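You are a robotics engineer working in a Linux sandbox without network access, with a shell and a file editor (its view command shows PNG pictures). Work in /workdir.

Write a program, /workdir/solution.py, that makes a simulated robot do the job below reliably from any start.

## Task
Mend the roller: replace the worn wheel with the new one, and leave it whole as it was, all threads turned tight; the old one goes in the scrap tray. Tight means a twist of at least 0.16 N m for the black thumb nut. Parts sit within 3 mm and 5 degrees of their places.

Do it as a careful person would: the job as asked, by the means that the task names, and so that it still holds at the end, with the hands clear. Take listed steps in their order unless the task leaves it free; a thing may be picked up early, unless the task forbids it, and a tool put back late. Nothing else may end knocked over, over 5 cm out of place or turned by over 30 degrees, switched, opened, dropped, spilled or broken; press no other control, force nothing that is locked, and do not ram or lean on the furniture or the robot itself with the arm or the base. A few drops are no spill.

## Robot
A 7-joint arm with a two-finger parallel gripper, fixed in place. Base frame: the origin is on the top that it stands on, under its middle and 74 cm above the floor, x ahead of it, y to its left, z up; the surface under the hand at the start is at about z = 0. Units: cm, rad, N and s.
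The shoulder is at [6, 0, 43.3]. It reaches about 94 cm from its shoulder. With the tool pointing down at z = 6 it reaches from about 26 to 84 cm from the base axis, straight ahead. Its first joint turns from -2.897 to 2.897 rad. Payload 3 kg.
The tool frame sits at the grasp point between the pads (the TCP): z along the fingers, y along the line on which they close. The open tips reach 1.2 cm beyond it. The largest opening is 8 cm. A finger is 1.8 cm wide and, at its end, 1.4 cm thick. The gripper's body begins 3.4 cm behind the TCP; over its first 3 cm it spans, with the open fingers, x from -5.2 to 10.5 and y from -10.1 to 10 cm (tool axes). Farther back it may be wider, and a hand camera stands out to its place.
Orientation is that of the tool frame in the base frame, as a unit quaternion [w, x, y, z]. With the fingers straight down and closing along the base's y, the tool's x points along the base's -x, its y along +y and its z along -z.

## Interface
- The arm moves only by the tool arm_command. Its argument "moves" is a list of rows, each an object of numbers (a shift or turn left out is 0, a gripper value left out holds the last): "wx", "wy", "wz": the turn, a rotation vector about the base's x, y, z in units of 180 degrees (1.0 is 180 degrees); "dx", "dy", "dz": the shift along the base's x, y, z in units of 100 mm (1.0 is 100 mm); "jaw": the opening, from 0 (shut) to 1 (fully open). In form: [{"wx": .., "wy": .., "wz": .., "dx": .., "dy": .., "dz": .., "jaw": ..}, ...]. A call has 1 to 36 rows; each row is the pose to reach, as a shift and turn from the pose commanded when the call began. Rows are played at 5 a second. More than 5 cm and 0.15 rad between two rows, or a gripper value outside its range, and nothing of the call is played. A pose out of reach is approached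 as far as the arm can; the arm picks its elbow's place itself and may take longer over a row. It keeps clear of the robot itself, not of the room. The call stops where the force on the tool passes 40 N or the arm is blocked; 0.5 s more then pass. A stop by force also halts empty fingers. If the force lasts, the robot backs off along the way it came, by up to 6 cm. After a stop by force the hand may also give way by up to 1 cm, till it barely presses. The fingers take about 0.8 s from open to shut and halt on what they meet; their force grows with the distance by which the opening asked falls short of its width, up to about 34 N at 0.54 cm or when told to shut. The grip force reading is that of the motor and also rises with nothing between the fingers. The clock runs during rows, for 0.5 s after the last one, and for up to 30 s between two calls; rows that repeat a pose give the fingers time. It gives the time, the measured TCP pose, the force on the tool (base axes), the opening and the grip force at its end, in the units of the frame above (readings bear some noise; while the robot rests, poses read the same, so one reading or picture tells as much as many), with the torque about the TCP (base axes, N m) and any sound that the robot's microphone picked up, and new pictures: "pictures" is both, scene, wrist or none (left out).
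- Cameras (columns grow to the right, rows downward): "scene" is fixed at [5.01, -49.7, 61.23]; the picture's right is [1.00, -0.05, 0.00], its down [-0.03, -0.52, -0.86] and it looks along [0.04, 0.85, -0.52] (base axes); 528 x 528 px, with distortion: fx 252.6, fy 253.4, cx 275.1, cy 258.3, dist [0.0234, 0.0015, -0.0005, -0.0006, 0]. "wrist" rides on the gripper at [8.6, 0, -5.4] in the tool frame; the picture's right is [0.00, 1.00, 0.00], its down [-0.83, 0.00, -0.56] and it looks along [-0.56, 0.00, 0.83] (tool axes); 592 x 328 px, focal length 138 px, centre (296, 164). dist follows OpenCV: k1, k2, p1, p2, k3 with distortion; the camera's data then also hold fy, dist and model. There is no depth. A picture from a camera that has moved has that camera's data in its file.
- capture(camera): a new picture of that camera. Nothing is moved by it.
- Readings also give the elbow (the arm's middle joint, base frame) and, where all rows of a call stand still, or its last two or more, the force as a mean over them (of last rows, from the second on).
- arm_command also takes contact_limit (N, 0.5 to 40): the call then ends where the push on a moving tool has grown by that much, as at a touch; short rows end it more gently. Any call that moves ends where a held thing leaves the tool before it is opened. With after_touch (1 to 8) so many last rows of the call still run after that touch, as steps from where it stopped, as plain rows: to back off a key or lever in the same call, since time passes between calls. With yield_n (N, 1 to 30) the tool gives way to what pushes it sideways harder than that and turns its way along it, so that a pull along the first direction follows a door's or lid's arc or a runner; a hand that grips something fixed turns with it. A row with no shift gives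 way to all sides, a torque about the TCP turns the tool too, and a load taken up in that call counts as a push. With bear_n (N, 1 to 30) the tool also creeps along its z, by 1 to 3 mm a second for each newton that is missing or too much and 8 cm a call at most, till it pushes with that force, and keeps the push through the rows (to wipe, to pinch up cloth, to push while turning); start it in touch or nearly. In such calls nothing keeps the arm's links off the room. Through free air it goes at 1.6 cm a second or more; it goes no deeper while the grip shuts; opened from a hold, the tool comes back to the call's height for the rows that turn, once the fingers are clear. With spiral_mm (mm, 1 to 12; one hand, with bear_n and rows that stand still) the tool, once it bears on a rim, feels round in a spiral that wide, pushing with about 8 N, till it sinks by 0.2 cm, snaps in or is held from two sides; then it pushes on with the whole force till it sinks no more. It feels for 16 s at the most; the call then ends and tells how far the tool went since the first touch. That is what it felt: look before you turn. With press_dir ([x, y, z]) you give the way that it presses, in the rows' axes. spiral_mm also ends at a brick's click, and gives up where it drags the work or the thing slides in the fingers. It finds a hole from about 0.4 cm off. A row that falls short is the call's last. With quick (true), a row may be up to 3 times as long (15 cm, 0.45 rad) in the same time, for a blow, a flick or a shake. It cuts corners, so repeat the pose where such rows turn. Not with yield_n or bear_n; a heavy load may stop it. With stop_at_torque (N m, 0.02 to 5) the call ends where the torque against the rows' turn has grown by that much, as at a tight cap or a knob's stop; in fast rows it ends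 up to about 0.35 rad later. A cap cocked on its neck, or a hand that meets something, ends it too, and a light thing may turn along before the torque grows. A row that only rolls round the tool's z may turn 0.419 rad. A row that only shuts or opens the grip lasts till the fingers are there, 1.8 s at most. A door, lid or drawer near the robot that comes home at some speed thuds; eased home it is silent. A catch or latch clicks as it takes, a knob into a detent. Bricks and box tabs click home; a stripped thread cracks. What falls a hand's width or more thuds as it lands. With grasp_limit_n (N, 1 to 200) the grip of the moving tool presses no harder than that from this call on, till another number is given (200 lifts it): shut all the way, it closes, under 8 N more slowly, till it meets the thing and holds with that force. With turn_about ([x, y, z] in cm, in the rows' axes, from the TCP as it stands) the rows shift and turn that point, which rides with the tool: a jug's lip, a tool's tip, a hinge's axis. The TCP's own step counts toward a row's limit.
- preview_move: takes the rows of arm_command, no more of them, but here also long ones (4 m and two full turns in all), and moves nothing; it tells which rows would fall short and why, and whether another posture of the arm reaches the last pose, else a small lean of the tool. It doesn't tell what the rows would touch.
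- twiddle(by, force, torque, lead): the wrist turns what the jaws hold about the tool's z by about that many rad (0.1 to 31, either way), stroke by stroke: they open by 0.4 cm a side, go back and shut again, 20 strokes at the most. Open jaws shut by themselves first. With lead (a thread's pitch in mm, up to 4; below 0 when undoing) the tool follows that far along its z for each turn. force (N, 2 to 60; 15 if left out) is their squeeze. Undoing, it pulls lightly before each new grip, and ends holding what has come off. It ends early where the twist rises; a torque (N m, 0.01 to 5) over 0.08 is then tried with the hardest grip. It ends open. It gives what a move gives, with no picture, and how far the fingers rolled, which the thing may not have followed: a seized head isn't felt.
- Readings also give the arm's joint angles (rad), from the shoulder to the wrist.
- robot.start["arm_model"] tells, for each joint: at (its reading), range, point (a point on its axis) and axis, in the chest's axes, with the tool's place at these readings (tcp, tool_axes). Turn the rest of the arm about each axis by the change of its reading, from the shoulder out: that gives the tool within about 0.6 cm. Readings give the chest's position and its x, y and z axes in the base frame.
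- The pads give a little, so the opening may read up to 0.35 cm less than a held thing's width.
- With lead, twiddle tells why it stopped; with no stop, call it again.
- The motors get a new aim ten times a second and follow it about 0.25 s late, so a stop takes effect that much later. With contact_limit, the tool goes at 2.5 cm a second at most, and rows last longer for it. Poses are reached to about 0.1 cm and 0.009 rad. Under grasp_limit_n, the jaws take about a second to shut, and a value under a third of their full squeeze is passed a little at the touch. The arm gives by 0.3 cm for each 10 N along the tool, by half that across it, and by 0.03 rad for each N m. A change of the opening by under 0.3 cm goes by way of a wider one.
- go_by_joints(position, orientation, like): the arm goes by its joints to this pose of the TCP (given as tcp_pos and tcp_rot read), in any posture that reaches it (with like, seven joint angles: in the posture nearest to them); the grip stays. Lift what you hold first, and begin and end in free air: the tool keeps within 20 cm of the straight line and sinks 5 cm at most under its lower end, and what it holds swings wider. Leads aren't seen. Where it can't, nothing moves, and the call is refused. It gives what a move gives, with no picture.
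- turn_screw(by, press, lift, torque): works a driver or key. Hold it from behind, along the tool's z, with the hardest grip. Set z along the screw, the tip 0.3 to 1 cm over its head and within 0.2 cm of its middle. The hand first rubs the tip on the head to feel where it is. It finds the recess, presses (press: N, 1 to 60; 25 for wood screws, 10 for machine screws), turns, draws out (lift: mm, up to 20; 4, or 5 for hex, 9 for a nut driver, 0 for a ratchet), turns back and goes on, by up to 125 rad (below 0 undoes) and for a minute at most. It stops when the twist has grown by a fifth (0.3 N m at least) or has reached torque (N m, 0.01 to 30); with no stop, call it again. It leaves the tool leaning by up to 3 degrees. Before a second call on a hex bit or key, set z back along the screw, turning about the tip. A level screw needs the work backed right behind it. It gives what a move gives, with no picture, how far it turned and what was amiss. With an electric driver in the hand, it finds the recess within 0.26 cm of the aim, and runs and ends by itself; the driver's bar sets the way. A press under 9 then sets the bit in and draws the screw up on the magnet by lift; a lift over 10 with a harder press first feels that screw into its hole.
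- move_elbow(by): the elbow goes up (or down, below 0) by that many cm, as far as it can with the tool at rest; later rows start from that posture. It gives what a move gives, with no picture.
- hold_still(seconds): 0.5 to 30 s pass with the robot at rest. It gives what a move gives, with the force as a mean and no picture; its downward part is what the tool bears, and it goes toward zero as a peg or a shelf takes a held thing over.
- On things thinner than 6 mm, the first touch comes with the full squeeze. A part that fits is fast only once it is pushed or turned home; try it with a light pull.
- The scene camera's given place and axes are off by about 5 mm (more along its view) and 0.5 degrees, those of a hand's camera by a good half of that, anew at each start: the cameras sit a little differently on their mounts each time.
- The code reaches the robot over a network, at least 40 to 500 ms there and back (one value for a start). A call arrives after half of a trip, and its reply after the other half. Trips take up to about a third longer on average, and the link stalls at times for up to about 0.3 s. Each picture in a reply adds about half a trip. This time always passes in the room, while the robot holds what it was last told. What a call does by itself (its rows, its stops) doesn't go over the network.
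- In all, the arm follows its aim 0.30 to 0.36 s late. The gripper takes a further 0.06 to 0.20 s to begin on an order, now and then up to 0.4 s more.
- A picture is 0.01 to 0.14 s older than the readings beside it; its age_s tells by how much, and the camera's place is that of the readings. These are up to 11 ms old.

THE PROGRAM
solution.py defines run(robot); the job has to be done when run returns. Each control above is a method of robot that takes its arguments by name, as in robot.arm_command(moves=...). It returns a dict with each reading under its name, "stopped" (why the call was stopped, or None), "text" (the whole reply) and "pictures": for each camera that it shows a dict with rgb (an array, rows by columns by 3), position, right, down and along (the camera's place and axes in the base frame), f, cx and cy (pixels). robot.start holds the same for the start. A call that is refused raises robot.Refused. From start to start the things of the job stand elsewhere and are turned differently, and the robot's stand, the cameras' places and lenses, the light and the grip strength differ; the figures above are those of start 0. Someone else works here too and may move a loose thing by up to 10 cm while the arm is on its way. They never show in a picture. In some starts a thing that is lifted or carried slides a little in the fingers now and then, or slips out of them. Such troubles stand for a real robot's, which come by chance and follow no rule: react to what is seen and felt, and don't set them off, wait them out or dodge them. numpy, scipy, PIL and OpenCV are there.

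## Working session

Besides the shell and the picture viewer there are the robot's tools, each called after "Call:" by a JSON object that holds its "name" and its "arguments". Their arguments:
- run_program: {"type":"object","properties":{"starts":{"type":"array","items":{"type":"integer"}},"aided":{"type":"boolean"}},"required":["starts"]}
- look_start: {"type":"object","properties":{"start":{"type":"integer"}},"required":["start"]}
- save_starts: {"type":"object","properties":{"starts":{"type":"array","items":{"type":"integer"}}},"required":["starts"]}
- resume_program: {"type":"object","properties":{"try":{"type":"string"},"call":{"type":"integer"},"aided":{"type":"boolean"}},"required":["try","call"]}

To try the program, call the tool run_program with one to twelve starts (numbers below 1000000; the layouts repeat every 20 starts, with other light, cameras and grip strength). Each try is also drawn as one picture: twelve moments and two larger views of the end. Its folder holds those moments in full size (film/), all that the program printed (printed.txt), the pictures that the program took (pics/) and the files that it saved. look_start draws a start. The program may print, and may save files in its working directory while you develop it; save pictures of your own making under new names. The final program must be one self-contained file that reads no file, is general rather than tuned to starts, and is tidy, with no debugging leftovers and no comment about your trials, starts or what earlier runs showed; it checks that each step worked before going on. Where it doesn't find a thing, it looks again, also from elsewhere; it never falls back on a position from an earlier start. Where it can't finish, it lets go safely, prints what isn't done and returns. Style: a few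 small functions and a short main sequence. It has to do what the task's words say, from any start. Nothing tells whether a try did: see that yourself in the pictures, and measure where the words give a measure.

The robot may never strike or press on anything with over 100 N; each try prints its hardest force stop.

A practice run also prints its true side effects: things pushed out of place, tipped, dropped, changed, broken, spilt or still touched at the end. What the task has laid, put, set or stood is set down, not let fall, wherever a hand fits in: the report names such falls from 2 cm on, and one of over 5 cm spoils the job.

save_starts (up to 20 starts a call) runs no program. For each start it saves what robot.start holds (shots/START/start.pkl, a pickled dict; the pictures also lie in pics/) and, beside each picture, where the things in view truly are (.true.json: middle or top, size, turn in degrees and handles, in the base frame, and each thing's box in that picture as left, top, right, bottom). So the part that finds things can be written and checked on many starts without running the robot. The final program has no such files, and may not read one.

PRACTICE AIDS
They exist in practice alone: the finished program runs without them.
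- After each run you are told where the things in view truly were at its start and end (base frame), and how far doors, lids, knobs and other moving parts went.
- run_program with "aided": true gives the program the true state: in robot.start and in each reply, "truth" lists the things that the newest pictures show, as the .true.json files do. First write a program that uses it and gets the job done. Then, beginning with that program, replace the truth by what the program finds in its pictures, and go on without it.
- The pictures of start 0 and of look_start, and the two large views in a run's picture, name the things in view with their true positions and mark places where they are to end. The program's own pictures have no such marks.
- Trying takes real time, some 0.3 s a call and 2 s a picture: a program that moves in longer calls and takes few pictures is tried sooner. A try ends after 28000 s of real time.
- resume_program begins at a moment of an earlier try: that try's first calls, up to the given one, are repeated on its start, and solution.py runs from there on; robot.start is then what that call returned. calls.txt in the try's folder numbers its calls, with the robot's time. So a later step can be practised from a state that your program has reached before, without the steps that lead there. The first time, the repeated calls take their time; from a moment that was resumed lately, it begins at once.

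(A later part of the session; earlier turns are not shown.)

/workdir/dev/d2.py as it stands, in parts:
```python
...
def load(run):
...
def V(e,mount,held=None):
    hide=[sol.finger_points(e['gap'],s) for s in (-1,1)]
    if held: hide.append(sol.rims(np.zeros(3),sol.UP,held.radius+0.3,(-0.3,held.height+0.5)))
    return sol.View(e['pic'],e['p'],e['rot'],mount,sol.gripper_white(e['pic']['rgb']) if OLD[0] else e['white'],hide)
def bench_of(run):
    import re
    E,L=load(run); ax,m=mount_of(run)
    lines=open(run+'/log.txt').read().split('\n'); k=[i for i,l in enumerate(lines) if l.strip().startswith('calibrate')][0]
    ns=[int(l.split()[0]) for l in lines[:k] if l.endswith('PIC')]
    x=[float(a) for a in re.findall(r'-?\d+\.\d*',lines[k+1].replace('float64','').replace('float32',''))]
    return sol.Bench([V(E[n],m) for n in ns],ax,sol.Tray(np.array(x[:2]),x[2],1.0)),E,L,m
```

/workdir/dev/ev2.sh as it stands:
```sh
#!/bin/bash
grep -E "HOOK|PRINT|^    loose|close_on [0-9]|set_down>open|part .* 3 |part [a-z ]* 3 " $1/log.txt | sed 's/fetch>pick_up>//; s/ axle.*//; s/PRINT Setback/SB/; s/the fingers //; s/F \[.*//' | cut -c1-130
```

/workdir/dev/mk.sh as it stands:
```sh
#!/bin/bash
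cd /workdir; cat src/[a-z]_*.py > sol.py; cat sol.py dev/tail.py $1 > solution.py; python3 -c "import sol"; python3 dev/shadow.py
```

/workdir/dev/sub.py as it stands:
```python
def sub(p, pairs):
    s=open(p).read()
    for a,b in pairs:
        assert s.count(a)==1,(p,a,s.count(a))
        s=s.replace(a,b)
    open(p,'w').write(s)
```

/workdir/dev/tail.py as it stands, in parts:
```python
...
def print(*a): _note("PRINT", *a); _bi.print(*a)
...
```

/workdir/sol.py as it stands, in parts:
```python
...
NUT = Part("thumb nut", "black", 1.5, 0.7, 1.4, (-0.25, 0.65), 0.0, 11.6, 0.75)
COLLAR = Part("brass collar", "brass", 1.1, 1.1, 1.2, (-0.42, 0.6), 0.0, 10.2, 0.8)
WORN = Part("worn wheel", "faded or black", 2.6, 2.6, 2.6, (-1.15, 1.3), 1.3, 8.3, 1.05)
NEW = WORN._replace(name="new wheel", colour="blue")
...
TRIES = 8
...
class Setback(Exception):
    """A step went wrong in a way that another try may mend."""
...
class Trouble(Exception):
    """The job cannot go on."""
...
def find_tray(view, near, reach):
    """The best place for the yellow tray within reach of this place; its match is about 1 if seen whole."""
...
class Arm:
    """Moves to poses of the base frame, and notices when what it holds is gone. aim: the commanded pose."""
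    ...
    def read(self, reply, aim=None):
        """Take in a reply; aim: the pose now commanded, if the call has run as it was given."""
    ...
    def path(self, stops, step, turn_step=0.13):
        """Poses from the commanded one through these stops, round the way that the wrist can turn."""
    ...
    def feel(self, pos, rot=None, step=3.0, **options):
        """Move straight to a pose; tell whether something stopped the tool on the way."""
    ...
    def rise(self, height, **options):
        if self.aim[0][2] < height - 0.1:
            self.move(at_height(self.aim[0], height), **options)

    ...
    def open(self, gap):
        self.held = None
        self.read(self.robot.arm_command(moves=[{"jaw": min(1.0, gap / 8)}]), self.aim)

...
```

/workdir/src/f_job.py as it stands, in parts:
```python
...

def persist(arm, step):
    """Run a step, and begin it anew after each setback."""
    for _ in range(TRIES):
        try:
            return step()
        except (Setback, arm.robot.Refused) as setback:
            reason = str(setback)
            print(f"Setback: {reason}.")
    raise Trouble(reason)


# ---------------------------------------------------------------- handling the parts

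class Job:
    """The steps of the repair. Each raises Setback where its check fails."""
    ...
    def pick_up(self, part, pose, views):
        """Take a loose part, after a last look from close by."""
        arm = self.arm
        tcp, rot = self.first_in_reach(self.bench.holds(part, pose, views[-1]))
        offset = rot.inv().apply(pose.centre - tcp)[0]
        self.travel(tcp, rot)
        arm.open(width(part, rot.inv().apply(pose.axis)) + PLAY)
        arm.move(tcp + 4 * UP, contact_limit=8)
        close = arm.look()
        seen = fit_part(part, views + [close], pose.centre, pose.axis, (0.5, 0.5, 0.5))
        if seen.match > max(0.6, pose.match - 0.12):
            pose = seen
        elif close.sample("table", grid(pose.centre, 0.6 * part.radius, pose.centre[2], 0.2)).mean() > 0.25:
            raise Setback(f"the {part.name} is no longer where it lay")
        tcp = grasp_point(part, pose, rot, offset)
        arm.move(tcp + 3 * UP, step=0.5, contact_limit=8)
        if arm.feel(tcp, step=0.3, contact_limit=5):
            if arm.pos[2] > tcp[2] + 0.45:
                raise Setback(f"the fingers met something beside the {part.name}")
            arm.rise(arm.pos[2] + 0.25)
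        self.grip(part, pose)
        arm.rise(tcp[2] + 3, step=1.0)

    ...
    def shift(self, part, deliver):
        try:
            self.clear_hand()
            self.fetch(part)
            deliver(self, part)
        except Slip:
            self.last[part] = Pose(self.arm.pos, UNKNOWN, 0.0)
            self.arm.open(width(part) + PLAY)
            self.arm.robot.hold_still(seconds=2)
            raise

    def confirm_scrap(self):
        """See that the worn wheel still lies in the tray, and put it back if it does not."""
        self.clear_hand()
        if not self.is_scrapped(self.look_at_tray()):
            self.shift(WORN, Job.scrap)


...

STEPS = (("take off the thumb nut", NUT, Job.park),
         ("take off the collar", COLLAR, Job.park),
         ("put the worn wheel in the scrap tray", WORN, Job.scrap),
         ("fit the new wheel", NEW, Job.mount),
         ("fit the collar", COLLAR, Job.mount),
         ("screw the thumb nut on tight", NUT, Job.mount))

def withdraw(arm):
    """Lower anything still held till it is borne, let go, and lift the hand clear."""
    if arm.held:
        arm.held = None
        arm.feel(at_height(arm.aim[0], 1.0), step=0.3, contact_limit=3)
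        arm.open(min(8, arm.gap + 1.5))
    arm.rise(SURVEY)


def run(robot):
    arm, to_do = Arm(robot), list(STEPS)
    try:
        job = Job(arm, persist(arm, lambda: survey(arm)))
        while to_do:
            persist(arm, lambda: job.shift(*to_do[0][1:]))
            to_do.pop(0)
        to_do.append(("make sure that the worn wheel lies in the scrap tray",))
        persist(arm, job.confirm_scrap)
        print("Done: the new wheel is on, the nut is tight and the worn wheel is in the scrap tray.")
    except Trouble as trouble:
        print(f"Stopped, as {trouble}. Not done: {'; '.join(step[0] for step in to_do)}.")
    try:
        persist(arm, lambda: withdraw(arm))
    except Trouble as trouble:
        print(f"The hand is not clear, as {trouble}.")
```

View /workdir/runs/028_start44/film.png

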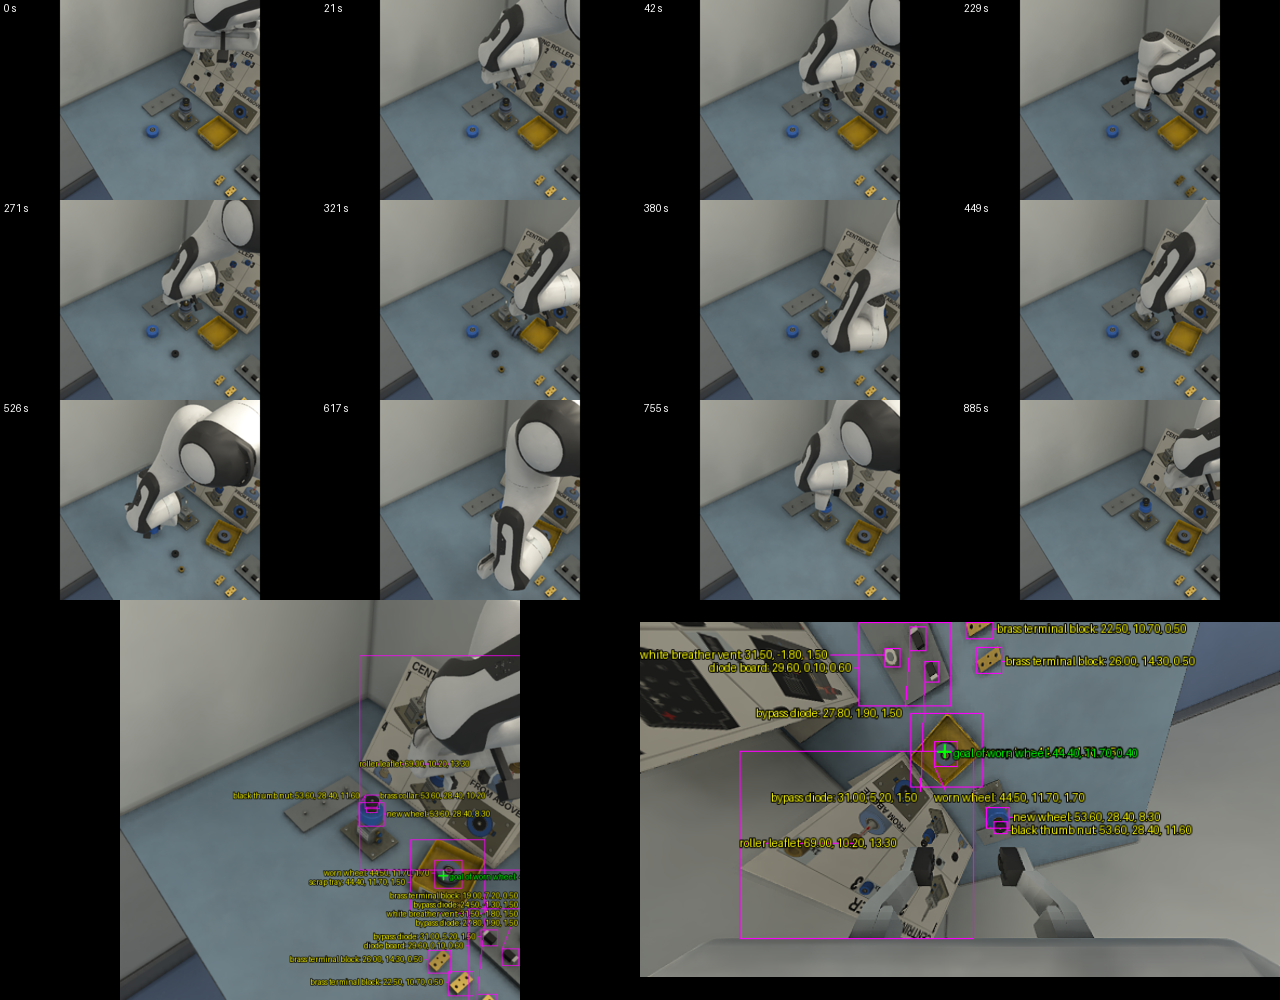

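```bash
cd /workdir && dev/ev2.sh runs/028_start44; cat runs/028_start44/printed.txt; sed -n 75,175p runs/028_start44/log.txt | cut -c1-190
```

```text
28 fetch>take_off>grip>close_on 1 230.6 [53.57, 28.44, 13.72] gap 2.77 
40 park>set_down>open 1 256.8 [34.84, 31.12, 1.99] gap 4.25 
47 fetch>take_off>grip>close_on 1 272.9 [53.64, 28.37, 10.95] gap 2.14 
57 park>set_down>open 1 294.3 [28.67, 28.3, 1.35] gap 3.43 
64 fetch>take_off>grip>close_on 1 311.5 [53.56, 28.45, 9.35] gap 5.14 
SB: the worn wheel left the fingers.
    loose worn wheel 2 [45.26 22.98  2.42] tilt 91 match 0.79
    part worn wheel 3 [45.27 23.09  2.39] tilt 91 match 0.77
84 grip>close_on 1 351.8 [45.42, 23.55, 3.41] gap 5.61 
SB: missed the worn wheel.
    loose worn wheel 2 [45.24 22.91  2.47] tilt 90 match 0.80
    part worn wheel 3 [45.21 22.97  2.53] tilt 92 match 0.66
101 grip>close_on 1 386.2 [44.57, 22.29, 5.51] gap 3.55 
SB: missed the worn wheel.
    loose worn wheel 2 [47.4  22.6   1.83] tilt 96 match 0.79
    part worn wheel 3 [47.44 22.72  2.51] tilt 91 match 0.59
119 grip>close_on 1 422.6 [47.51, 22.38, 2.67] gap 5.19 
SB: the worn wheel left the fingers.
    loose worn wheel 2 [44.21 22.66  1.25] tilt 2 match 0.82
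    part worn wheel 3 [44.22 22.64  1.27] tilt 3 match 0.82
138 grip>close_on 1 462.5 [44.24, 22.73, 2.31] gap 5.17 
150 scrap>set_down>open 1 485.7 [44.42, 11.62, 2.73] gap 6.43 
    loose new wheel 2 [44.12 41.53  1.37] tilt 0 match 0.91
    part new wheel 3 [44.11 41.53  1.31] tilt 2 match 0.91
168 grip>close_on 1 523.8 [44.07, 41.47, 2.49] gap 5.12 
SB: the new wheel left the fingers.
    loose new wheel 2 [47.18 34.82  1.4 ] tilt 2 match 0.91
    part new wheel 3 [47.19 34.84  1.28] tilt 1 match 0.90
186 grip>close_on 1 560.3 [47.22, 34.84, 2.44] gap 5.05 
    loose brass collar 2 [28.65 28.29  0.7 ] tilt 0 match 0.73
    part brass collar 3 [28.66 28.27  0.67] tilt 0 match 0.73
210 grip>close_on 1 615.1 [28.62, 28.25, 1.48] gap 2.08 
    loose thumb nut 2 [34.84 31.13  0.7 ] tilt 0 match 0.90
    part thumb nut 3 [34.85 31.14  0.68] tilt 0 match 0.90
232 grip>close_on 1 664.0 [34.94, 31.17, 1.37] gap 2.76 
PRINT Done: the new wheel is on, the nut is tight and the worn wheel is in the scrap tray.
Setback: the worn wheel left the fingers.
Setback: the fingers missed the worn wheel.
Setback: the fingers missed the worn wheel.
Setback: the worn wheel left the fingers.
Setback: the new wheel left the fingers.
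Done: the new wheel is on, the nut is tight and the worn wheel is in the scrap tray.
70 clear_hand>rise 3 324.9 [43.49, 17.74, 16.95] gap 6.77 F [0.0, -0.5, 0.1]  
71 fetch>find>vantages>look_at>travel 3 326.4 [43.39, 17.72, 17.05] gap 6.77 F [-0.3, -0.2, 0.1]  
72 fetch>find>vantages>look_at>look PIC
    part worn wheel 1 [45.77 23.69  1.3 ] tilt 77 match 0.71
    part worn wheel 1 [52.79 27.56  1.3 ] tilt 42 match 0.52
    part worn wheel 1 [35.71 29.85  1.3 ] tilt 62 match 0.51
    part worn wheel 1 [34.56 30.25  1.3 ] tilt 64 match 0.46
73 fetch>find>inspect>look_at>travel 5 329.2 [45.8, 23.74, 16.91] gap 6.77 F [0.7, 0.2, -0.5]  
74 fetch>find>inspect>look_at>look PIC
75 fetch>find>inspect>look_at>travel 15 333.4 [45.76, 23.71, 17.09] gap 6.77 F [-1.0, -0.3, -0.4]  
76 fetch>find>inspect>look_at>look PIC
    loose worn wheel 2 [45.26 22.98  2.42] tilt 91 match 0.79
77 fetch>pick_up>first_in_reach>reaches PREVIEW every row is in reach
78 fetch>pick_up>travel 9 338.5 [45.47, 23.48, 17.08] gap 6.77 F [1.1, -0.3, -0.2]  
79 fetch>pick_up>open 1 339.6 [45.47, 23.48, 17.08] gap 6.77 F [0.2, 0.0, -0.2]  
80 fetch>pick_up 6 344.6 [45.54, 23.28, 7.67] gap 6.77 F [0.3, 0.0, 0.1]  
81 fetch>pick_up>look PIC
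    part worn wheel 3 [45.27 23.09  2.39] tilt 91 match 0.77
82 fetch>pick_up 5 346.9 [45.53, 23.6, 6.53] gap 6.77 F [0.3, -0.2, 0.5]  
83 fetch>pick_up 12 350.1 [45.42, 23.56, 3.41] gap 6.77 F [0.0, -0.5, 0.7]  
84 fetch>pick_up>grip>close_on 1 351.8 [45.42, 23.55, 3.41] gap 5.61 F [-0.7, -0.5, 0.8]  
85 fetch>pick_up>grip>close_on>open 1 353.2 [45.42, 23.55, 3.41] gap 7.23 F [-0.1, 0.5, 0.6]  
PRINT Setback: the fingers missed the worn wheel.
86 clear_hand>rise 12 356.4 [45.43, 23.55, 16.96] gap 7.23 F [0.3, 0.7, -0.3]  
87 fetch>find>vantages>look_at>travel 9 359.0 [45.23, 22.98, 16.96] gap 7.23 F [0.7, -0.3, -0.4]  
88 fetch>find>vantages>look_at>look PIC
    part worn wheel 1 [45.7  23.51  1.3 ] tilt 76 match 0.74
    part worn wheel 1 [52.6  27.33  1.3 ] tilt 50 match 0.50
    part worn wheel 1 [36.14 30.76  1.3 ] tilt 69 match 0.41
89 fetch>find>inspect>look_at>travel 3 361.4 [45.7, 23.42, 16.92] gap 7.23 F [-0.6, -0.2, 0.2]  
90 fetch>find>inspect>look_at>look PIC
91 fetch>find>inspect>look_at>travel 15 365.6 [45.63, 23.49, 16.97] gap 7.23 F [-0.1, -0.1, -0.1]  
92 fetch>find>inspect>look_at>look PIC
    loose worn wheel 2 [45.24 22.91  2.47] tilt 90 match 0.80
93 fetch>pick_up>first_in_reach>reaches PREVIEW every row is in reach
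94 fetch>pick_up>travel 13 371.3 [44.58, 22.32, 17.01] gap 7.23 F [0.9, 0.5, -0.1]  
95 fetch>pick_up>travel 6 373.3 [44.56, 22.35, 16.96] gap 7.23 F [-0.4, -0.1, 0.0]  
96 fetch>pick_up>open 1 374.5 [44.57, 22.33, 16.98] gap 6.82 F [-0.4, 0.2, 0.1]  
97 fetch>pick_up 6 379.6 [44.53, 22.28, 7.27] gap 6.82 F [-0.3, -0.2, -0.9]  
98 fetch>pick_up>look PIC
    part worn wheel 3 [45.21 22.97  2.53] tilt 92 match 0.66
99 fetch>pick_up 5 382.0 [44.61, 22.28, 6.25] gap 6.82 F [-0.7, -0.7, -0.3]  
100 fetch>pick_up 13 384.0 [44.65, 22.28, 5.02] gap 6.82 F [0.2, -0.3, -0.1]  
101 fetch>pick_up>grip>close_on 1 386.2 [44.57, 22.29, 5.51] gap 3.55 F [-3.8, -1.3, 12.2]  
102 fetch>pick_up>grip>close_on>open 1 388.7 [44.53, 22.21, 5.74] gap 6.78 F [0.3, -0.2, 0.1]  
PRINT Setback: the fingers missed the worn wheel.
103 clear_hand>rise 10 391.6 [44.49, 22.25, 17.14] gap 6.78 F [0.0, -0.4, 0.1]  
104 fetch>find>vantages>look_at>travel 6 393.6 [44.56, 22.38, 17.05] gap 6.78 F [1.0, 0.0, 0.1]  
105 fetch>find>vantages>look_at>travel 4 395.2 [45.08, 23.05, 17.01] gap 6.78 F [-0.6, -0.6, -0.2]  
106 fetch>find>vantages>look_at>look PIC
    part worn wheel 1 [47.77 22.98  1.3 ] tilt 29 match 0.62
    part worn wheel 1 [52.67 27.09  1.3 ] tilt 57 match 0.52
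    part worn wheel 1 [36.13 30.63  1.3 ] tilt 64 match 0.41
    part worn wheel 1 [34.75 30.58  1.3 ] tilt 70 match 0.48
107 fetch>find>inspect>look_at>travel 3 397.7 [47.75, 23.15, 16.94] gap 6.78 F [-0.8, -0.4, -0.2]  
108 fetch>find>inspect>look_at>look PIC
109 fetch>find>inspect>look_at>travel 15 401.9 [47.72, 23.09, 16.97] gap 6.78 F [0.2, 0.0, -0.4]  
110 fetch>find>inspect>look_at>look PIC
    loose worn wheel 2 [47.4  22.6   1.83] tilt 96 match 0.79
111 fetch>pick_up>first_in_reach>reaches PREVIEW every row is in reach
112 fetch>pick_up>travel 9 406.8 [47.35, 22.46, 16.97] gap 6.78 F [-0.8, 0.9, 0.5]  
113 fetch>pick_up>travel 4 408.4 [47.28, 22.38, 17.04] gap 6.78 F [0.2, 0.1, 0.0]  
114 fetch>pick_up>open 1 409.4 [47.29, 22.39, 17.05] gap 6.78 F [-0.2, 0.0, -0.2]  
115 fetch>pick_up 6 414.7 [47.03, 22.4, 7.11] gap 6.78 F [0.7, -1.1, -1.4]  
116 fetch>pick_up>look PIC
    part worn wheel 3 [47.44 22.72  2.51] tilt 91 match 0.59
117 fetch>pick_up 5 417.4 [47.17, 22.4, 5.98] gap 6.78 F [-0.7, -0.1, 0.4]  
118 fetch>pick_up 13 420.8 [47.52, 22.37, 2.67] gap 6.78 F [0.7, 0.3, -0.3]  
119 fetch>pick_up>grip>close_on 1 422.6 [47.51, 22.38, 2.67] gap 5.19 F [0.9, 0.1, -0.2]  
120 fetch>pick_up>rise 6 424.6 [47.44, 22.43, 5.82] gap 5.19 F [0.2, 0.3, -0.2]  
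121 fetch>park>look_at>travel 6 427.1 [47.28, 22.39, 16.93] gap 1.73 F [-0.4, 0.0, 0.4]  stopped in row 6: the held thing left the tool; the commande
122 open 1 428.7 [47.27, 22.39, 16.92] gap 6.77 F [-0.2, 0.0, 0.7]  
123  hold_still 431.4 [47.28, 22.39, 16.92] gap 6.77 F [0.7, -0.2, -1.0]  
PRINT Setback: the worn wheel left the fingers.
124 fetch>find>vantages>look_at>travel 4 433.1 [47.22, 22.43, 17.05] gap 6.77 F [-0.7, 0.2, -0.5]  
125 fetch>find>vantages>look_at>travel 9 435.7 [47.25, 22.4, 17.01] gap 6.77 F [0.4, 0.2, 0.3]  
126 fetch>find>vantages>look_at>look PIC
    part worn wheel 1 [44.24 22.62  1.3 ] tilt 1 match 0.82
    part worn wheel 1 [52.59 26.84  1.3 ] tilt 61 match 0.45
    part worn wheel 1 [36.37 30.52  1.3 ] tilt 62 match 0.40
    part worn wheel 1 [35.51 29.51  1.3 ] tilt 84 match 0.46
127 fetch>find>inspect>look_at>travel 4 438.4 [44.28, 22.71, 17.01] gap 6.77 F [-0.7, 0.2, -0.7]  
128 fetch>find>inspect>look_at>look PIC
129 fetch>find>inspect>look_at>travel 15 442.6 [44.22, 22.6, 17.1] gap 6.77 F [0.1, 0.0, -0.5]  
130 fetch>find>inspect>look_at>look PIC
    loose worn wheel 2 [44.21 22.66  1.25] tilt 2 match 0.82
131 fetch>pick_up>first_in_reach>reaches PREVIEW every row is in reach
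132 fetch>pick_up>travel 15 448.9 [44.11, 22.67, 16.93] gap 6.77 F [-0.3, -0.2, -1.0]  
133 fetch>pick_up>open 1 449.9 [44.12, 22.67, 16.93] gap 6.77 F [-0.9, 1.1, -0.7]  
134 fetch>pick_up 6 455.4 [44.28, 22.65, 6.13] gap 6.77 F [0.0, 0.1, -0.4]  
135 fetch>pick_up>look PIC
    part worn wheel 3 [44.22 22.64  1.27] tilt 3 match 0.82
136 fetch>pick_up 4 457.5 [44.27, 22.75, 5.25] gap 6.77 F [-0.2, -0.6, -0.7]  
137 fetch>pick_up 13 460.9 [44.23, 22.74, 2.31] gap 6.77 F [-0.5, 0.2, 0.3]  
138 fetch>pick_up>grip>close_on 1 462.5 [44.24, 22.73, 2.31] gap 5.17 F [-0.2, 0.3, 0.1]  
139 fetch>pick_up>rise 6 464.6 [44.2, 22.73, 5.36] gap 5.17 F [0.0, 0.9, -0.7]  
140 scrap>look_at_tray>look_at>travel 6 466.6 [44.11, 22.67, 17.11] gap 5.11 F [0.6, 0.1, -0.5]  
141 scrap>look_at_tray>look_at>travel 4 468.2 [43.43, 17.66, 17.04] gap 5.11 F [-0.1, 0.2, -1.2]  
142 scrap>look_at_tray>look_at>look PIC
    find_tray Tray(centre=array([44.51, 11.64]), yaw=np.float64(2.684549836201836), match=np.float32(0.92470896))
143 scrap>hover>first_in_reach>reaches PREVIEW every row is in reach
```

```bash
cd /workdir && python3 - <<'E'
import pickle
L=pickle.load(open('runs/028_start44/log.pkl','rb'))
for i in (94,95,97,99,100,101,102,115,117,118):
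    n,kw,d,w=L[i]
    print(i,n,w,{k:v for k,v in kw.items() if k!='moves'}, kw.get('moves',[None])[-1]); print('   ',d['text'][:700].replace('\n',' | '))
E
```

```text
94 arm_command fetch>pick_up>travel {} {'dx': -0.11130370070796758, 'dy': -0.11793550681030034, 'dz': 0.0, 'wx': 1.270605284294599e-32, 'wy': -1.0588377369121657e-32, 'wz': -0.4279698917851389}
    clock: 371.3 | tcp_pos: [44.58, 22.32, 17.01] | tcp_rot: [0.001, -0.357, 0.934, 0.0] | wrist_force: [0.9, 0.5, -0.1] | mean force: [0.19, 0.27, 0.28] | ft_torque: [0.02, 0.02, 0.0] | finger_gap: 7.23 | grip_force: 0.0 | joint angles: [0.522, 0.26, 0.003, 2.569, 0.0, 0.311, -0.204] | elbow: [19.73, 8.24, 71.79] | joints allow a turn about the tool's z of: [2.967, -4.189] | chest position: [0.01, 0.02, 43.33] | chest axes: [[1.0, 0.0, 0.0], [0.0, 1.0, 0.0], [0.0, 0.0, 1.0]]
95 arm_command fetch>pick_up>travel {} {'dx': 0.0, 'dy': 0.0, 'dz': 0.0, 'wx': 0.08496986952150755, 'wy': -0.09482357647901728, 'wz': 1.0672859163297969e-16}
    clock: 373.3 | tcp_pos: [44.56, 22.35, 16.96] | tcp_rot: [0.184, -0.349, 0.916, 0.071] | wrist_force: [-0.4, -0.1, 0.0] | mean force: [-0.12, 0.29, 0.63] | ft_torque: [0.03, 0.0, 0.01] | finger_gap: 7.23 | grip_force: 0.0 | joint angles: [0.098, 0.351, 0.396, 2.751, 0.079, -0.318, -0.361] | elbow: [23.54, 4.78, 70.33] | joints allow a turn about the tool's z of: [3.491, -4.538] | chest position: [0.01, 0.02, 43.33] | chest axes: [[1.0, 0.0, 0.0], [0.0, 1.0, 0.0], [0.0, 0.0, 1.0]]
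97 arm_command fetch>pick_up {'contact_limit': 8} {'dx': 0.0, 'dy': 0.0, 'dz': -0.975646708717754, 'wx': 0.0, 'wy': 0.0, 'wz': 0.0}
    clock: 379.6 | tcp_pos: [44.53, 22.28, 7.27] | tcp_rot: [0.184, -0.349, 0.916, 0.071] | wrist_force: [-0.3, -0.2, -0.9] | mean force: [-0.2, 0.28, -0.08] | ft_torque: [-0.05, 0.0, 0.0] | finger_gap: 6.82 | grip_force: 0.0 | joint angles: [0.182, 0.721, 0.304, 2.608, 0.122, -0.543, -0.471] | elbow: [31.68, 7.27, 61.74] | joints allow a turn about the tool's z of: [2.793, -3.84] | chest position: [0.01, 0.02, 43.33] | chest axes: [[1.0, 0.0, 0.0], [0.0, 1.0, 0.0], [0.0, 0.0, 1.0]]
99 arm_command fetch>pick_up {'contact_limit': 8} {'dx': 0.0, 'dy': 0.0, 'dz': -0.1, 'wx': 0.0, 'wy': 0.0, 'wz': 0.0}
    clock: 382.0 | tcp_pos: [44.61, 22.28, 6.25] | tcp_rot: [0.184, -0.349, 0.916, 0.071] | wrist_force: [-0.7, -0.7, -0.3] | mean force: [0.16, -0.07, 0.01] | ft_torque: [-0.05, -0.04, 0.0] | finger_gap: 6.82 | grip_force: 0.1 | joint angles: [0.187, 0.759, 0.295, 2.585, 0.119, -0.557, -0.476] | elbow: [32.5, 7.17, 60.88] | joints allow a turn about the tool's z of: [2.793, -3.665] | chest position: [0.01, 0.02, 43.33] | chest axes: [[1.0, 0.0, 0.0], [0.0, 1.0, 0.0], [0.0, 0.0, 1.0]]
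100 arm_command fetch>pick_up {'contact_limit': 5} {'dx': 0.0, 'dy': 0.0, 'dz': -0.3, 'wx': 0.0, 'wy': 0.0, 'wz': 0.0}
    clock: 384.0 | tcp_pos: [44.65, 22.28, 5.02] | tcp_rot: [0.184, -0.349, 0.916, 0.071] | wrist_force: [0.2, -0.3, -0.1] | ft_torque: [0.01, 0.03, 0.02] | finger_gap: 6.82 | grip_force: 0.1 | joint angles: [0.232, 0.794, 0.237, 2.562, 0.058, -0.574, -0.414] | elbow: [33.05, 8.39, 59.59] | out of reach, approached as far as the arm can: row 6 (row 6: joint 6 at its end (1 is at the shoulder); short by 0.4 cm and 0.0 rad) | joints allow a turn about the tool's z of: [2.793, -3.665] | chest position: [0.01, 0.02, 43.33] | chest axes: [[1.0, 0.0, 0.0], [0.0, 1.0, 0.0], [0.0, 0.0, 1.0]]
101 arm_command fetch>pick_up>grip>close_on {'grasp_limit_n': 25} {'jaw': 0.0}
    clock: 386.2 | tcp_pos: [44.57, 22.29, 5.51] | tcp_rot: [0.183, -0.35, 0.916, 0.069] | wrist_force: [-3.8, -1.3, 12.2] | mean force: [-1.55, -0.62, 4.22] | ft_torque: [0.07, 0.19, -0.02] | finger_gap: 3.55 | grip_force: 10.3 | joint angles: [0.237, 0.777, 0.237, 2.573, 0.063, -0.567, -0.412] | elbow: [32.36, 8.5, 60.21] | joints allow a turn about the tool's z of: [2.793, -3.665] | chest position: [0.0, 0.02, 43.33] | chest axes: [[1.0, 0.0, 0.0002], [0.0, 1.0, 0.0001], [-0.0002, -0.0001, 1.0]]
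102 arm_command fetch>pick_up>grip>close_on>open {} {'jaw': 0.8500000000000001}
    clock: 388.7 | tcp_pos: [44.53, 22.21, 5.74] | tcp_rot: [0.182, -0.347, 0.917, 0.07] | wrist_force: [0.3, -0.2, 0.1] | mean force: [-0.54, -0.41, 1.88] | ft_torque: [0.02, 0.0, -0.02] | finger_gap: 6.78 | grip_force: 0.1 | joint angles: [0.232, 0.766, 0.241, 2.58, 0.063, -0.562, -0.407] | elbow: [32.55, 8.25, 60.57] | joints allow a turn about the tool's z of: [2.793, -3.665] | chest position: [0.01, 0.02, 43.33] | chest axes: [[1.0, 0.0, 0.0], [0.0, 1.0, 0.0], [0.0, 0.0, 1.0]]
115 arm_command fetch>pick_up {'contact_limit': 8} {'dx': 0.0, 'dy': 0.0, 'dz': -1.0141421248708937, 'wx': 0.0, 'wy': 0.0, 'wz': 3.4787316828507216e-17}
    clock: 414.7 | tcp_pos: [47.03, 22.4, 7.11] | tcp_rot: [0.081, -0.576, 0.811, 0.056] | wrist_force: [0.7, -1.1, -1.4] | mean force: [0.03, 0.02, -0.01] | ft_torque: [0.02, -0.01, -0.01] | finger_gap: 6.78 | grip_force: 0.1 | joint angles: [0.197, 0.637, 0.267, 2.473, 0.161, -0.087, -0.995] | elbow: [30.16, 7.35, 64.0] | joints allow a turn about the tool's z of: [4.014, -3.84] | chest position: [0.01, 0.02, 43.33] | chest axes: [[1.0, 0.0, 0.0], [0.0, 1.0, 0.0], [0.0, 0.0, 1.0]]
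117 arm_command fetch>pick_up {'contact_limit': 8} {'dx': 0.0, 'dy': 0.0, 'dz': -0.1, 'wx': 0.0, 'wy': 0.0, 'wz': 0.0}
    clock: 417.4 | tcp_pos: [47.17, 22.4, 5.98] | tcp_rot: [0.081, -0.576, 0.811, 0.056] | wrist_force: [-0.7, -0.1, 0.4] | mean force: [-0.29, 0.15, 0.45] | ft_torque: [0.0, 0.01, 0.0] | finger_gap: 6.78 | grip_force: 0.1 | joint angles: [0.202, 0.675, 0.258, 2.452, 0.155, -0.105, -0.997] | elbow: [31.09, 7.44, 62.86] | joints allow a turn about the tool's z of: [4.014, -3.84] | chest position: [0.01, 0.02, 43.33] | chest axes: [[1.0, 0.0, 0.0], [0.0, 1.0, 0.0], [0.0, 0.0, 1.0]]
118 arm_command fetch>pick_up {'contact_limit': 5} {'dx': 0.015720707398086377, 'dy': 0.00015064045245729573, 'dz': -0.3121421248708938, 'wx': 0.0, 'wy': 0.0, 'wz': 0.0}
    clock: 420.8 | tcp_pos: [47.52, 22.37, 2.67] | tcp_rot: [0.081, -0.576, 0.811, 0.056] | wrist_force: [0.7, 0.3, -0.3] | mean force: [0.32, 0.06, -0.17] | ft_torque: [0.01, 0.0, -0.01] | finger_gap: 6.78 | grip_force: 0.0 | joint angles: [0.211, 0.784, 0.239, 2.389, 0.14, -0.148, -1.005] | elbow: [33.13, 7.72, 60.16] | joints allow a turn about the tool's z of: [4.189, -3.84] | chest position: [0.01, 0.02, 43.33] | chest axes: [[1.0, 0.0, 0.0], [0.0, 1.0, 0.0], [0.0, 0.0, 1.0]]
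```

```bash
cd /workdir && ls -d runs/*start25*; for d in runs/*start25*; do echo == $d; cat $d/printed.txt | head -20; grep -E "loose new|PREVIEW" $d/log.txt | cut -c1-260 | sed -n '1,14p'; done
```

```text
runs/024_start25
== runs/024_start25
Setback: the new wheel is no longer where it lay.
Setback: the place is out of reach.
Setback: the place is out of reach.
Setback: the place is out of reach.
Setback: the place is out of reach.
Setback: the place is out of reach.
Setback: the place is out of reach.
Setback: the place is out of reach.
Stopped, as the place is out of reach. Not done: fit the new wheel; fit the collar; screw the thumb nut on tight.
36 park>hover>first_in_reach>reaches PREVIEW every row is in reach
52 park>hover>first_in_reach>reaches PREVIEW every row is in reach
69 scrap>hover>first_in_reach>reaches PREVIEW every row is in reach
    loose new wheel 2 [77.02 39.39  1.76] tilt 12 match 0.91
87 fetch>pick_up>first_in_reach>reaches PREVIEW would fall short: row 3, 4, 5, 6 (row 3: the arm is stretched; short by 0.9 cm and 0.0 rad; no clear posture reaches the last pose from here)
88 fetch>pick_up>first_in_reach>reaches PREVIEW would fall short: row 6, 7, 8, 9 (row 6: joint 7 at its end (1 is at the shoulder); short by 1.6 cm and 0.0 rad; no clear posture reaches the last pose from here)
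89 fetch>pick_up>first_in_reach>reaches PREVIEW would fall short: row 4, 5, 6, 7 (row 4: the arm is stretched; short by 0.7 cm and 0.0 rad; no clear posture reaches the last pose from here)
90 fetch>pick_up>first_in_reach>reaches PREVIEW would fall short: row 3, 4, 5, 6 (row 3: the arm is stretched; short by 0.7 cm and 0.0 rad; no clear posture reaches the last pose from here)
91 fetch>pick_up>first_in_reach>reaches PREVIEW would fall short: row 7, 8, 9, 10, 11, 12 (row 7: joint 7 at its end (1 is at the shoulder); short by 0.0 cm and 0.314 rad; no clear posture reaches the last pose from here)
92 fetch>pick_up>first_in_reach>reaches PREVIEW would fall short: row 6, 7, 8, 9 (row 6: the arm is stretched; short by 0.8 cm and 0.0 rad; no clear posture reaches the last pose from here)
93 fetch>pick_up>first_in_reach>reaches PREVIEW would fall short: row 7, 8, 9, 10 (row 7: joint 7 at its end (1 is at the shoulder); short by 4.4 cm and 0.0 rad; no clear posture reaches the last pose from here)
94 fetch>pick_up>first_in_reach>reaches PREVIEW would fall short: row 4, 5, 6, 7 (row 4: the arm is stretched; short by 5.6 cm and 0.0 rad; no clear posture reaches the last pose from here)
95 fetch>pick_up>first_in_reach>reaches PREVIEW would fall short: row 4, 5, 6, 7 (row 4: the arm is stretched; short by 0.7 cm and 0.0 rad; no clear posture reaches the last pose from here)
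96 fetch>pick_up>first_in_reach>reaches PREVIEW would fall short: row 8, 9, 10 (row 8: joint 2, 7 at its end (1 is at the shoulder); short by 4.8 cm and 0.0 rad; no clear posture reaches the last pose from here)
```

```bash
cd /workdir && cat dev/sub.py && python3 - <<'E'
import sys; sys.path.insert(0,'dev')
from sub import sub
sub('src/f_job.py',[
('''        if arm.feel(tcp, step=0.3, contact_limit=5):
            if arm.pos[2] > tcp[2] + 0.45:
                raise Setback(f"the fingers met something beside the {part.name}")
            arm.rise(arm.pos[2] + 0.25)
''','''        touched = arm.feel(tcp, step=0.3, contact_limit=5)
        if arm.pos[2] > tcp[2] + 0.45:
            raise Setback(f"the fingers do not get down beside the {part.name}")
        if touched:
            arm.rise(arm.pos[2] + 0.25)
'''),
('''            self.arm.robot.hold_still(seconds=2)
''','''            self.arm.robot.hold_still(seconds=2)         # till the fallen part lies still
'''),
])
E
dev/mk.sh; grep -c "" runs/024_start25/log.txt; grep -E "^(7[0-9]|8[0-6]) |    (loose|part)" runs/024_start25/log.txt | tail -40 | cut -c1-170 | head -30
```

```text
def sub(p, pairs):
    s=open(p).read()
    for a,b in pairs:
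        assert s.count(a)==1,(p,a,s.count(a))
        s=s.replace(a,b)
    open(p,'w').write(s)
899
70 scrap>hover>travel 14 339.8 [56.28, 12.01, 17.0] gap 5.15 F [-0.6, -0.2, -1.2]  
71 scrap>hover>travel 3 341.3 [57.11, 10.97, 16.98] gap 5.15 F [0.4, -1.2, -0.6]  
72 scrap>hover 6 346.3 [57.18, 11.05, 7.9] gap 5.15 F [0.5, 0.5, -0.5]  
73 scrap>look PIC
74 scrap>set_down 9 349.6 [57.13, 10.96, 4.45] gap 5.11 F [-0.7, 0.1, -0.7]  
75 scrap>set_down 18 352.5 [57.12, 11.01, 2.82] gap 5.11 F [0.1, 0.3, 0.2]  stopped in row 11: the force on the tool changed by as much 
76 scrap>set_down>open 1 354.4 [57.09, 10.9, 2.81] gap 6.39 F [0.3, 0.1, -0.7]  
77 scrap>set_down>rise 6 356.5 [57.06, 11.01, 6.81] gap 6.39 F [0.6, 0.5, 0.1]  
78 scrap>look PIC
79 clear_hand>rise 9 359.6 [57.12, 11.04, 17.02] gap 6.39 F [-0.6, -0.1, -0.9]  
80 fetch>find>vantages>look_at>travel 3 361.1 [56.27, 12.16, 17.07] gap 6.39 F [-0.4, 1.2, -0.5]  
81 fetch>find>vantages>look_at>travel 13 364.6 [64.3, 25.01, 16.96] gap 6.39 F [0.6, 0.1, -0.4]  
82 fetch>find>vantages>look_at>look PIC
    part new wheel 1 [77.43 39.83  1.3 ] tilt 15 match 0.91
83 fetch>find>inspect>look_at>travel 5 367.1 [63.8, 33.33, 17.07] gap 6.39 F [0.7, -0.6, 0.3]  
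84 fetch>find>inspect>look_at>look PIC
85 fetch>find>inspect>look_at>travel 15 371.4 [63.87, 33.25, 16.99] gap 6.39 F [0.7, -0.1, 0.7]  
86 fetch>find>inspect>look_at>look PIC
    loose new wheel 2 [77.02 39.39  1.76] tilt 12 match 0.91
    part new wheel 3 [77.01 38.82  0.8 ] tilt 28 match 0.00
    part new wheel 1 [83.84 43.31  1.3 ] tilt 1 match 0.89
    loose new wheel 2 [83.82 43.2   1.33] tilt 2 match 0.87
    part new wheel 1 [83.88 43.28  1.3 ] tilt 1 match 0.89
    loose new wheel 2 [83.81 43.18  1.37] tilt 0 match 0.88
    part new wheel 1 [83.88 43.3   1.3 ] tilt 1 match 0.90
    loose new wheel 2 [83.82 43.18  1.33] tilt 0 match 0.87
    part new wheel 1 [83.89 43.3   1.3 ] tilt 1 match 0.91
    loose new wheel 2 [83.79 43.16  1.38] tilt 0 match 0.88
    part new wheel 1 [83.85 43.27  1.3 ] tilt 1 match 0.91
    loose new wheel 2 [83.8  43.16  1.34] tilt 1 match 0.89
```

```bash
cd /workdir && ls shots | head -30 | tr '\n' ' '; python3 - <<'E'
import json,glob,pickle,numpy as np
for s in range(20):
    for f in sorted(glob.glob(f'shots/{s}/**/*.true.json',recursive=True)):
        t=json.load(open(f))
        items=t if isinstance(t,list) else t.get('things',t)
        for it in (items if isinstance(items,list) else []):
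            if 'new wheel' in str(it.get('name','')):
                m=it.get('middle') or it.get('top'); print(s,f.split('/')[-1],m,round(np.hypot(m[0],m[1]),1))
st=pickle.load(open('shots/5/start.pkl','rb'))
print(st['arm_model'])
E
```

```text
0 1 10 11 12 13 14 15 16 17 18 19 2 3 4 5 6 7 8 9 Traceback (most recent call last):
  File "<stdin>", line 8, in <module>
TypeError: 'NoneType' object is not subscriptable
```

```bash
cd /workdir && python3 - <<'E'
import json,glob,pickle,numpy as np
for s in range(20):
    out=None
    for f in sorted(glob.glob(f'shots/{s}/**/*.true.json',recursive=True)):
        t=json.load(open(f))
        items=t if isinstance(t,list) else t.get('things',t)
        for it in (items if isinstance(items,list) else []):
            if str(it.get('name',''))=='new wheel':
                out=it
    if out:
        m=[v for k,v in out.items() if isinstance(v,list) and len(v)==3][0]
        print(s,m,round(np.hypot(m[0],m[1]),1))
st=pickle.load(open('shots/5/start.pkl','rb'))
print(st['arm_model'])
E
```

```text
0 [48.2, 23.3, 1.9] 53.5
1 [71.0, 30.7, 2.1] 77.4
2 [70.7, 36.3, 2.1] 79.5
3 [67.6, 44.2, 2.1] 80.8
4 [44.1, 41.5, 1.3] 60.6
5 [77.0, 39.3, 1.8] 86.4
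6 [57.0, 28.5, 2.1] 63.7
7 [74.0, 20.9, 1.9] 76.9
8 [74.3, 37.2, 1.3] 83.1
9 [67.0, 44.4, 2.1] 80.4
10 [68.5, 25.7, 1.9] 73.2
11 [63.0, -23.7, 2.1] 67.3
12 [20.8, 68.3, 2.1] 71.4
13 [40.8, 33.1, 1.3] 52.5
14 [37.8, 15.2, 1.3] 40.7
15 [69.1, -22.7, 1.8] 72.7
16 [57.0, 39.0, 1.8] 69.1
17 [63.1, 42.0, 2.1] 75.8
18 [50.9, 25.1, 1.3] 56.8
19 [58.6, 30.8, 2.1] 66.2
{'at': [0.72641, 0.03229, 0.01257, 2.3075, -0.00052, 0.80198, 0.73932], 'range': [[-2.86234, 2.86234], [-1.72788, 1.72788], [-2.86234, 2.86234], [0.10472, 3.03687], [-2.86234, 2.86234], [-0.57596, 3.12414], [-3.64774, 2.07694]], 'point': [[6.0, 0.0, 0.0], [6.0, 0.0, 0.0], [6.76, 0.68, 31.59], [12.86, 6.23, 31.32], [37.49, 28.68, 10.55], [37.49, 28.68, 10.55], [44.0, 34.61, -0.15]], 'axis': [[0.0, 0.0, 1.0], [-0.6641, 0.7476, 0.0], [0.0241, 0.0214, 0.9995], [-0.6734, 0.7393, 0.0004], [0.5311, 0.4842, -0.6953], [-0.6737, 0.739, 0.0], [0.0, -0.0001, -1.0]], 'slides': [False, False, False, False, False, False, False], 'tcp': [44.0, 34.61, -10.15], 'tool_axes': [[-1.0, 0.0001, 0.0], [0.0001, 1.0, -0.0001], [0.0, -0.0001, -1.0]]}
```

```bash
cd /workdir && python3 - <<'E'
import sys; sys.path.insert(0,'dev')
from sub import sub
s=open('src/f_job.py').read()
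i=s.index('STEPS = (('); j=s.index('def withdraw')
s=s[:i]+'''STEPS = {
    "take off the thumb nut": lambda job: job.shift(NUT, job.park),
    "take off the collar": lambda job: job.shift(COLLAR, job.park),
    "put the worn wheel in the scrap tray": lambda job: job.shift(WORN, job.scrap),
    "fit the new wheel": lambda job: job.shift(NEW, job.mount),
    "fit the collar": lambda job: job.shift(COLLAR, job.mount),
    "screw the thumb nut on tight": lambda job: job.shift(NUT, job.mount),
    "see that the worn wheel still lies in the tray": lambda job: job.confirm_scrap(),
}


def persist(robot, step, subject):
    """Run a step, and begin it anew after each setback."""
    for _ in range(TRIES):
        try:
            return step(subject)
        except (Setback, robot.Refused) as setback:
            reason = str(setback)
            print(f"Setback: {reason}.")
    raise Trouble(reason)


'''+s[j:]
i=s.index('def persist(arm, step)'); j=s.index('# ---------------------------------------------------------------- handling the parts')
s=s[:i]+s[j:]
i=s.index('def run(robot)')
s=s[:i]+'''def run(robot):
    arm, to_do = Arm(robot), list(STEPS)
    try:
        job = Job(arm, persist(robot, survey, arm))
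        while to_do:
            persist(robot, STEPS[to_do[0]], job)
            to_do.pop(0)
        print("Done: the new wheel is on, the nut is tight and the worn wheel is in the scrap tray.")
    except Trouble as trouble:
        print(f"Stopped, as {trouble}. Not done: {'; '.join(to_do)}.")
    try:
        persist(robot, withdraw, arm)
    except Trouble as trouble:
        print(f"The hand is not clear, as {trouble}.")
'''
s=s.replace('deliver(self, part)','deliver(part)').replace('self.shift(WORN, Job.scrap)','self.shift(WORN, self.scrap)')
open('src/f_job.py','w').write(s)
E
dev/mk.sh; cat dev/d2.py; grep -n "find_tray" runs/028_start44/log.txt; grep -ln "persist\|Job\.\(park\|scrap\|mount\)" dev/*.py
```

```text
"""loader for unaided logs"""
import pickle, glob, cv2, numpy as np, sys, time
sys.path.insert(0,'/workdir'); sys.path.insert(0,'/workdir/dev')
import sol
from data import sheet, paint, overlay, topview
from scipy.spatial.transform import Rotation as Rot
np.set_printoptions(precision=2,suppress=True,linewidth=200)
OLD=[False]
def load(run):
    L=pickle.load(open(run+'/log.pkl','rb')); out={}; last=None
    for n,(name,kw,rep,where) in enumerate(L):
        if 'tcp_pos' in rep and name not in('capture','preview_move'): last=rep
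        if name=='capture':
            cam=list(rep['pictures'])[0]
            pic=dict(rep['pictures'][cam]); pic['rgb']=cv2.imdecode(pic['rgb'],1)
            out[n]=dict(pic=pic,cam=cam,p=np.array(last['tcp_pos']),rot=Rot.from_quat(np.roll(last['tcp_rot'],-1)),gap=last['finger_gap'],where=where,n=n)
    W=[]
    for e in out.values():
        if e['cam']=='wrist':
            if e['p'][2]>12.2: W.append(sol.gripper_white(e['pic']['rgb']))
            e['white']=np.median(W,0) if W else sol.gripper_white(e['pic']['rgb'])
    return out,L
def mount_of(run):
    import re,os
    if os.path.exists(run+'/mount.pkl'): return pickle.load(open(run+'/mount.pkl','rb'))
    lines=open(run+'/log.txt').read().split('\n')
    for k,l in enumerate(lines):
        if l.strip().startswith('calibrate'):
            x=[float(a) for a in re.findall(r'-?\d+\.\d*(?:e-?\d+)?',l)]
            ns=[int(l.split()[0]) for l in lines[:k] if l.endswith('PIC')][-6:]
            E,L=load(run); e=E[ns[0]]; m0=np.r_[e['rot'].inv().apply(e['pic']['position']-e['p']),0,0,0]
            r=sol.calibrate([V(E[n],m0) for n in ns],np.array(x[:2]),m0)
            pickle.dump(r,open(run+'/mount.pkl','wb')); return r
def V(e,mount,held=None):
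    hide=[sol.finger_points(e['gap'],s) for s in (-1,1)]
    if held: hide.append(sol.rims(np.zeros(3),sol.UP,held.radius+0.3,(-0.3,held.height+0.5)))
    return sol.View(e['pic'],e['p'],e['rot'],mount,sol.gripper_white(e['pic']['rgb']) if OLD[0] else e['white'],hide)
def bench_of(run):
    import re
    E,L=load(run); ax,m=mount_of(run)
    lines=open(run+'/log.txt').read().split('\n'); k=[i for i,l in enumerate(lines) if l.strip().startswith('calibrate')][0]
    ns=[int(l.split()[0]) for l in lines[:k] if l.endswith('PIC')]
    x=[float(a) for a in re.findall(r'-?\d+\.\d*',lines[k+1].replace('float64','').replace('float32',''))]
    return sol.Bench([V(E[n],m) for n in ns],ax,sol.Tray(np.array(x[:2]),x[2],1.0)),E,L,m
3:    find_tray Tray(centre=array([46.56, 14.49]), yaw=np.float64(2.352549637213533), match=np.float32(0.9022861))
23:    find_tray Tray(centre=array([46.59, 14.56]), yaw=np.float64(2.3535197967305996), match=np.float32(0.89350986))
174:    find_tray Tray(centre=array([44.51, 11.64]), yaw=np.float64(2.684549836201836), match=np.float32(0.92470896))
180:    find_tray Tray(centre=array([44.71, 11.57]), yaw=np.float64(2.67820720775435), match=np.float32(0.3851818))
310:    find_tray Tray(centre=array([44.57, 11.54]), yaw=np.float64(2.676463619886497), match=np.float32(0.55815303))
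dev/sol_v2.py
dev/tail.py
```

```bash
cd /workdir && python3 - <<'E'
import sys; sys.path.insert(0,'dev')
from d2 import *
run='runs/028_start44'
B,E,L,m=bench_of(run)
ims=[]
for n in sorted(E):
    if 60<n<143:
        v=V(E[n],m); t=sol.find_tray(v,B.tray.centre,14)
        print(n,E[n]['where'][-30:],t.centre,round(float(t.yaw),2),round(float(t.match),2))
        if n in (74,76,81,92,98,110,116,128): ims.append(E[n]['pic']['rgb'][:,:,::-1] )
im=np.vstack([np.hstack(ims[i:i+2]) for i in range(0,len(ims),2)])
cv2.imwrite('v/s44.png',im)
E
```

```text
72 tch>find>vantages>look_at>look [45.53 13.63] 2.48 0.94
74 etch>find>inspect>look_at>look [45.61 13.64] 2.49 0.94
76 etch>find>inspect>look_at>look [45.55 13.75] 2.49 0.87
81 fetch>pick_up>look [45.45 13.7 ] 2.49 0.69
88 tch>find>vantages>look_at>look [45.61 13.64] 2.49 0.94
90 etch>find>inspect>look_at>look [45.6  13.64] 2.49 0.94
92 etch>find>inspect>look_at>look [45.56 13.75] 2.49 0.88
98 fetch>pick_up>look [45.54 13.56] 2.48 0.75
106 tch>find>vantages>look_at>look [45.58 13.62] 2.49 0.94
108 etch>find>inspect>look_at>look [45.5  13.71] 2.49 0.94
110 etch>find>inspect>look_at>look [45.55 13.77] 2.49 0.92
116 fetch>pick_up>look [45.44 13.69] 2.48 0.58
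126 tch>find>vantages>look_at>look [44.45 11.74] 2.68 0.92
128 etch>find>inspect>look_at>look [44.59 11.65] 2.68 0.92
130 etch>find>inspect>look_at>look [44.47 11.76] 2.69 0.82
135 fetch>pick_up>look [44.59 11.65] 2.68 0.87
142 crap>look_at_tray>look_at>look [44.5  11.62] 2.68 0.92
```

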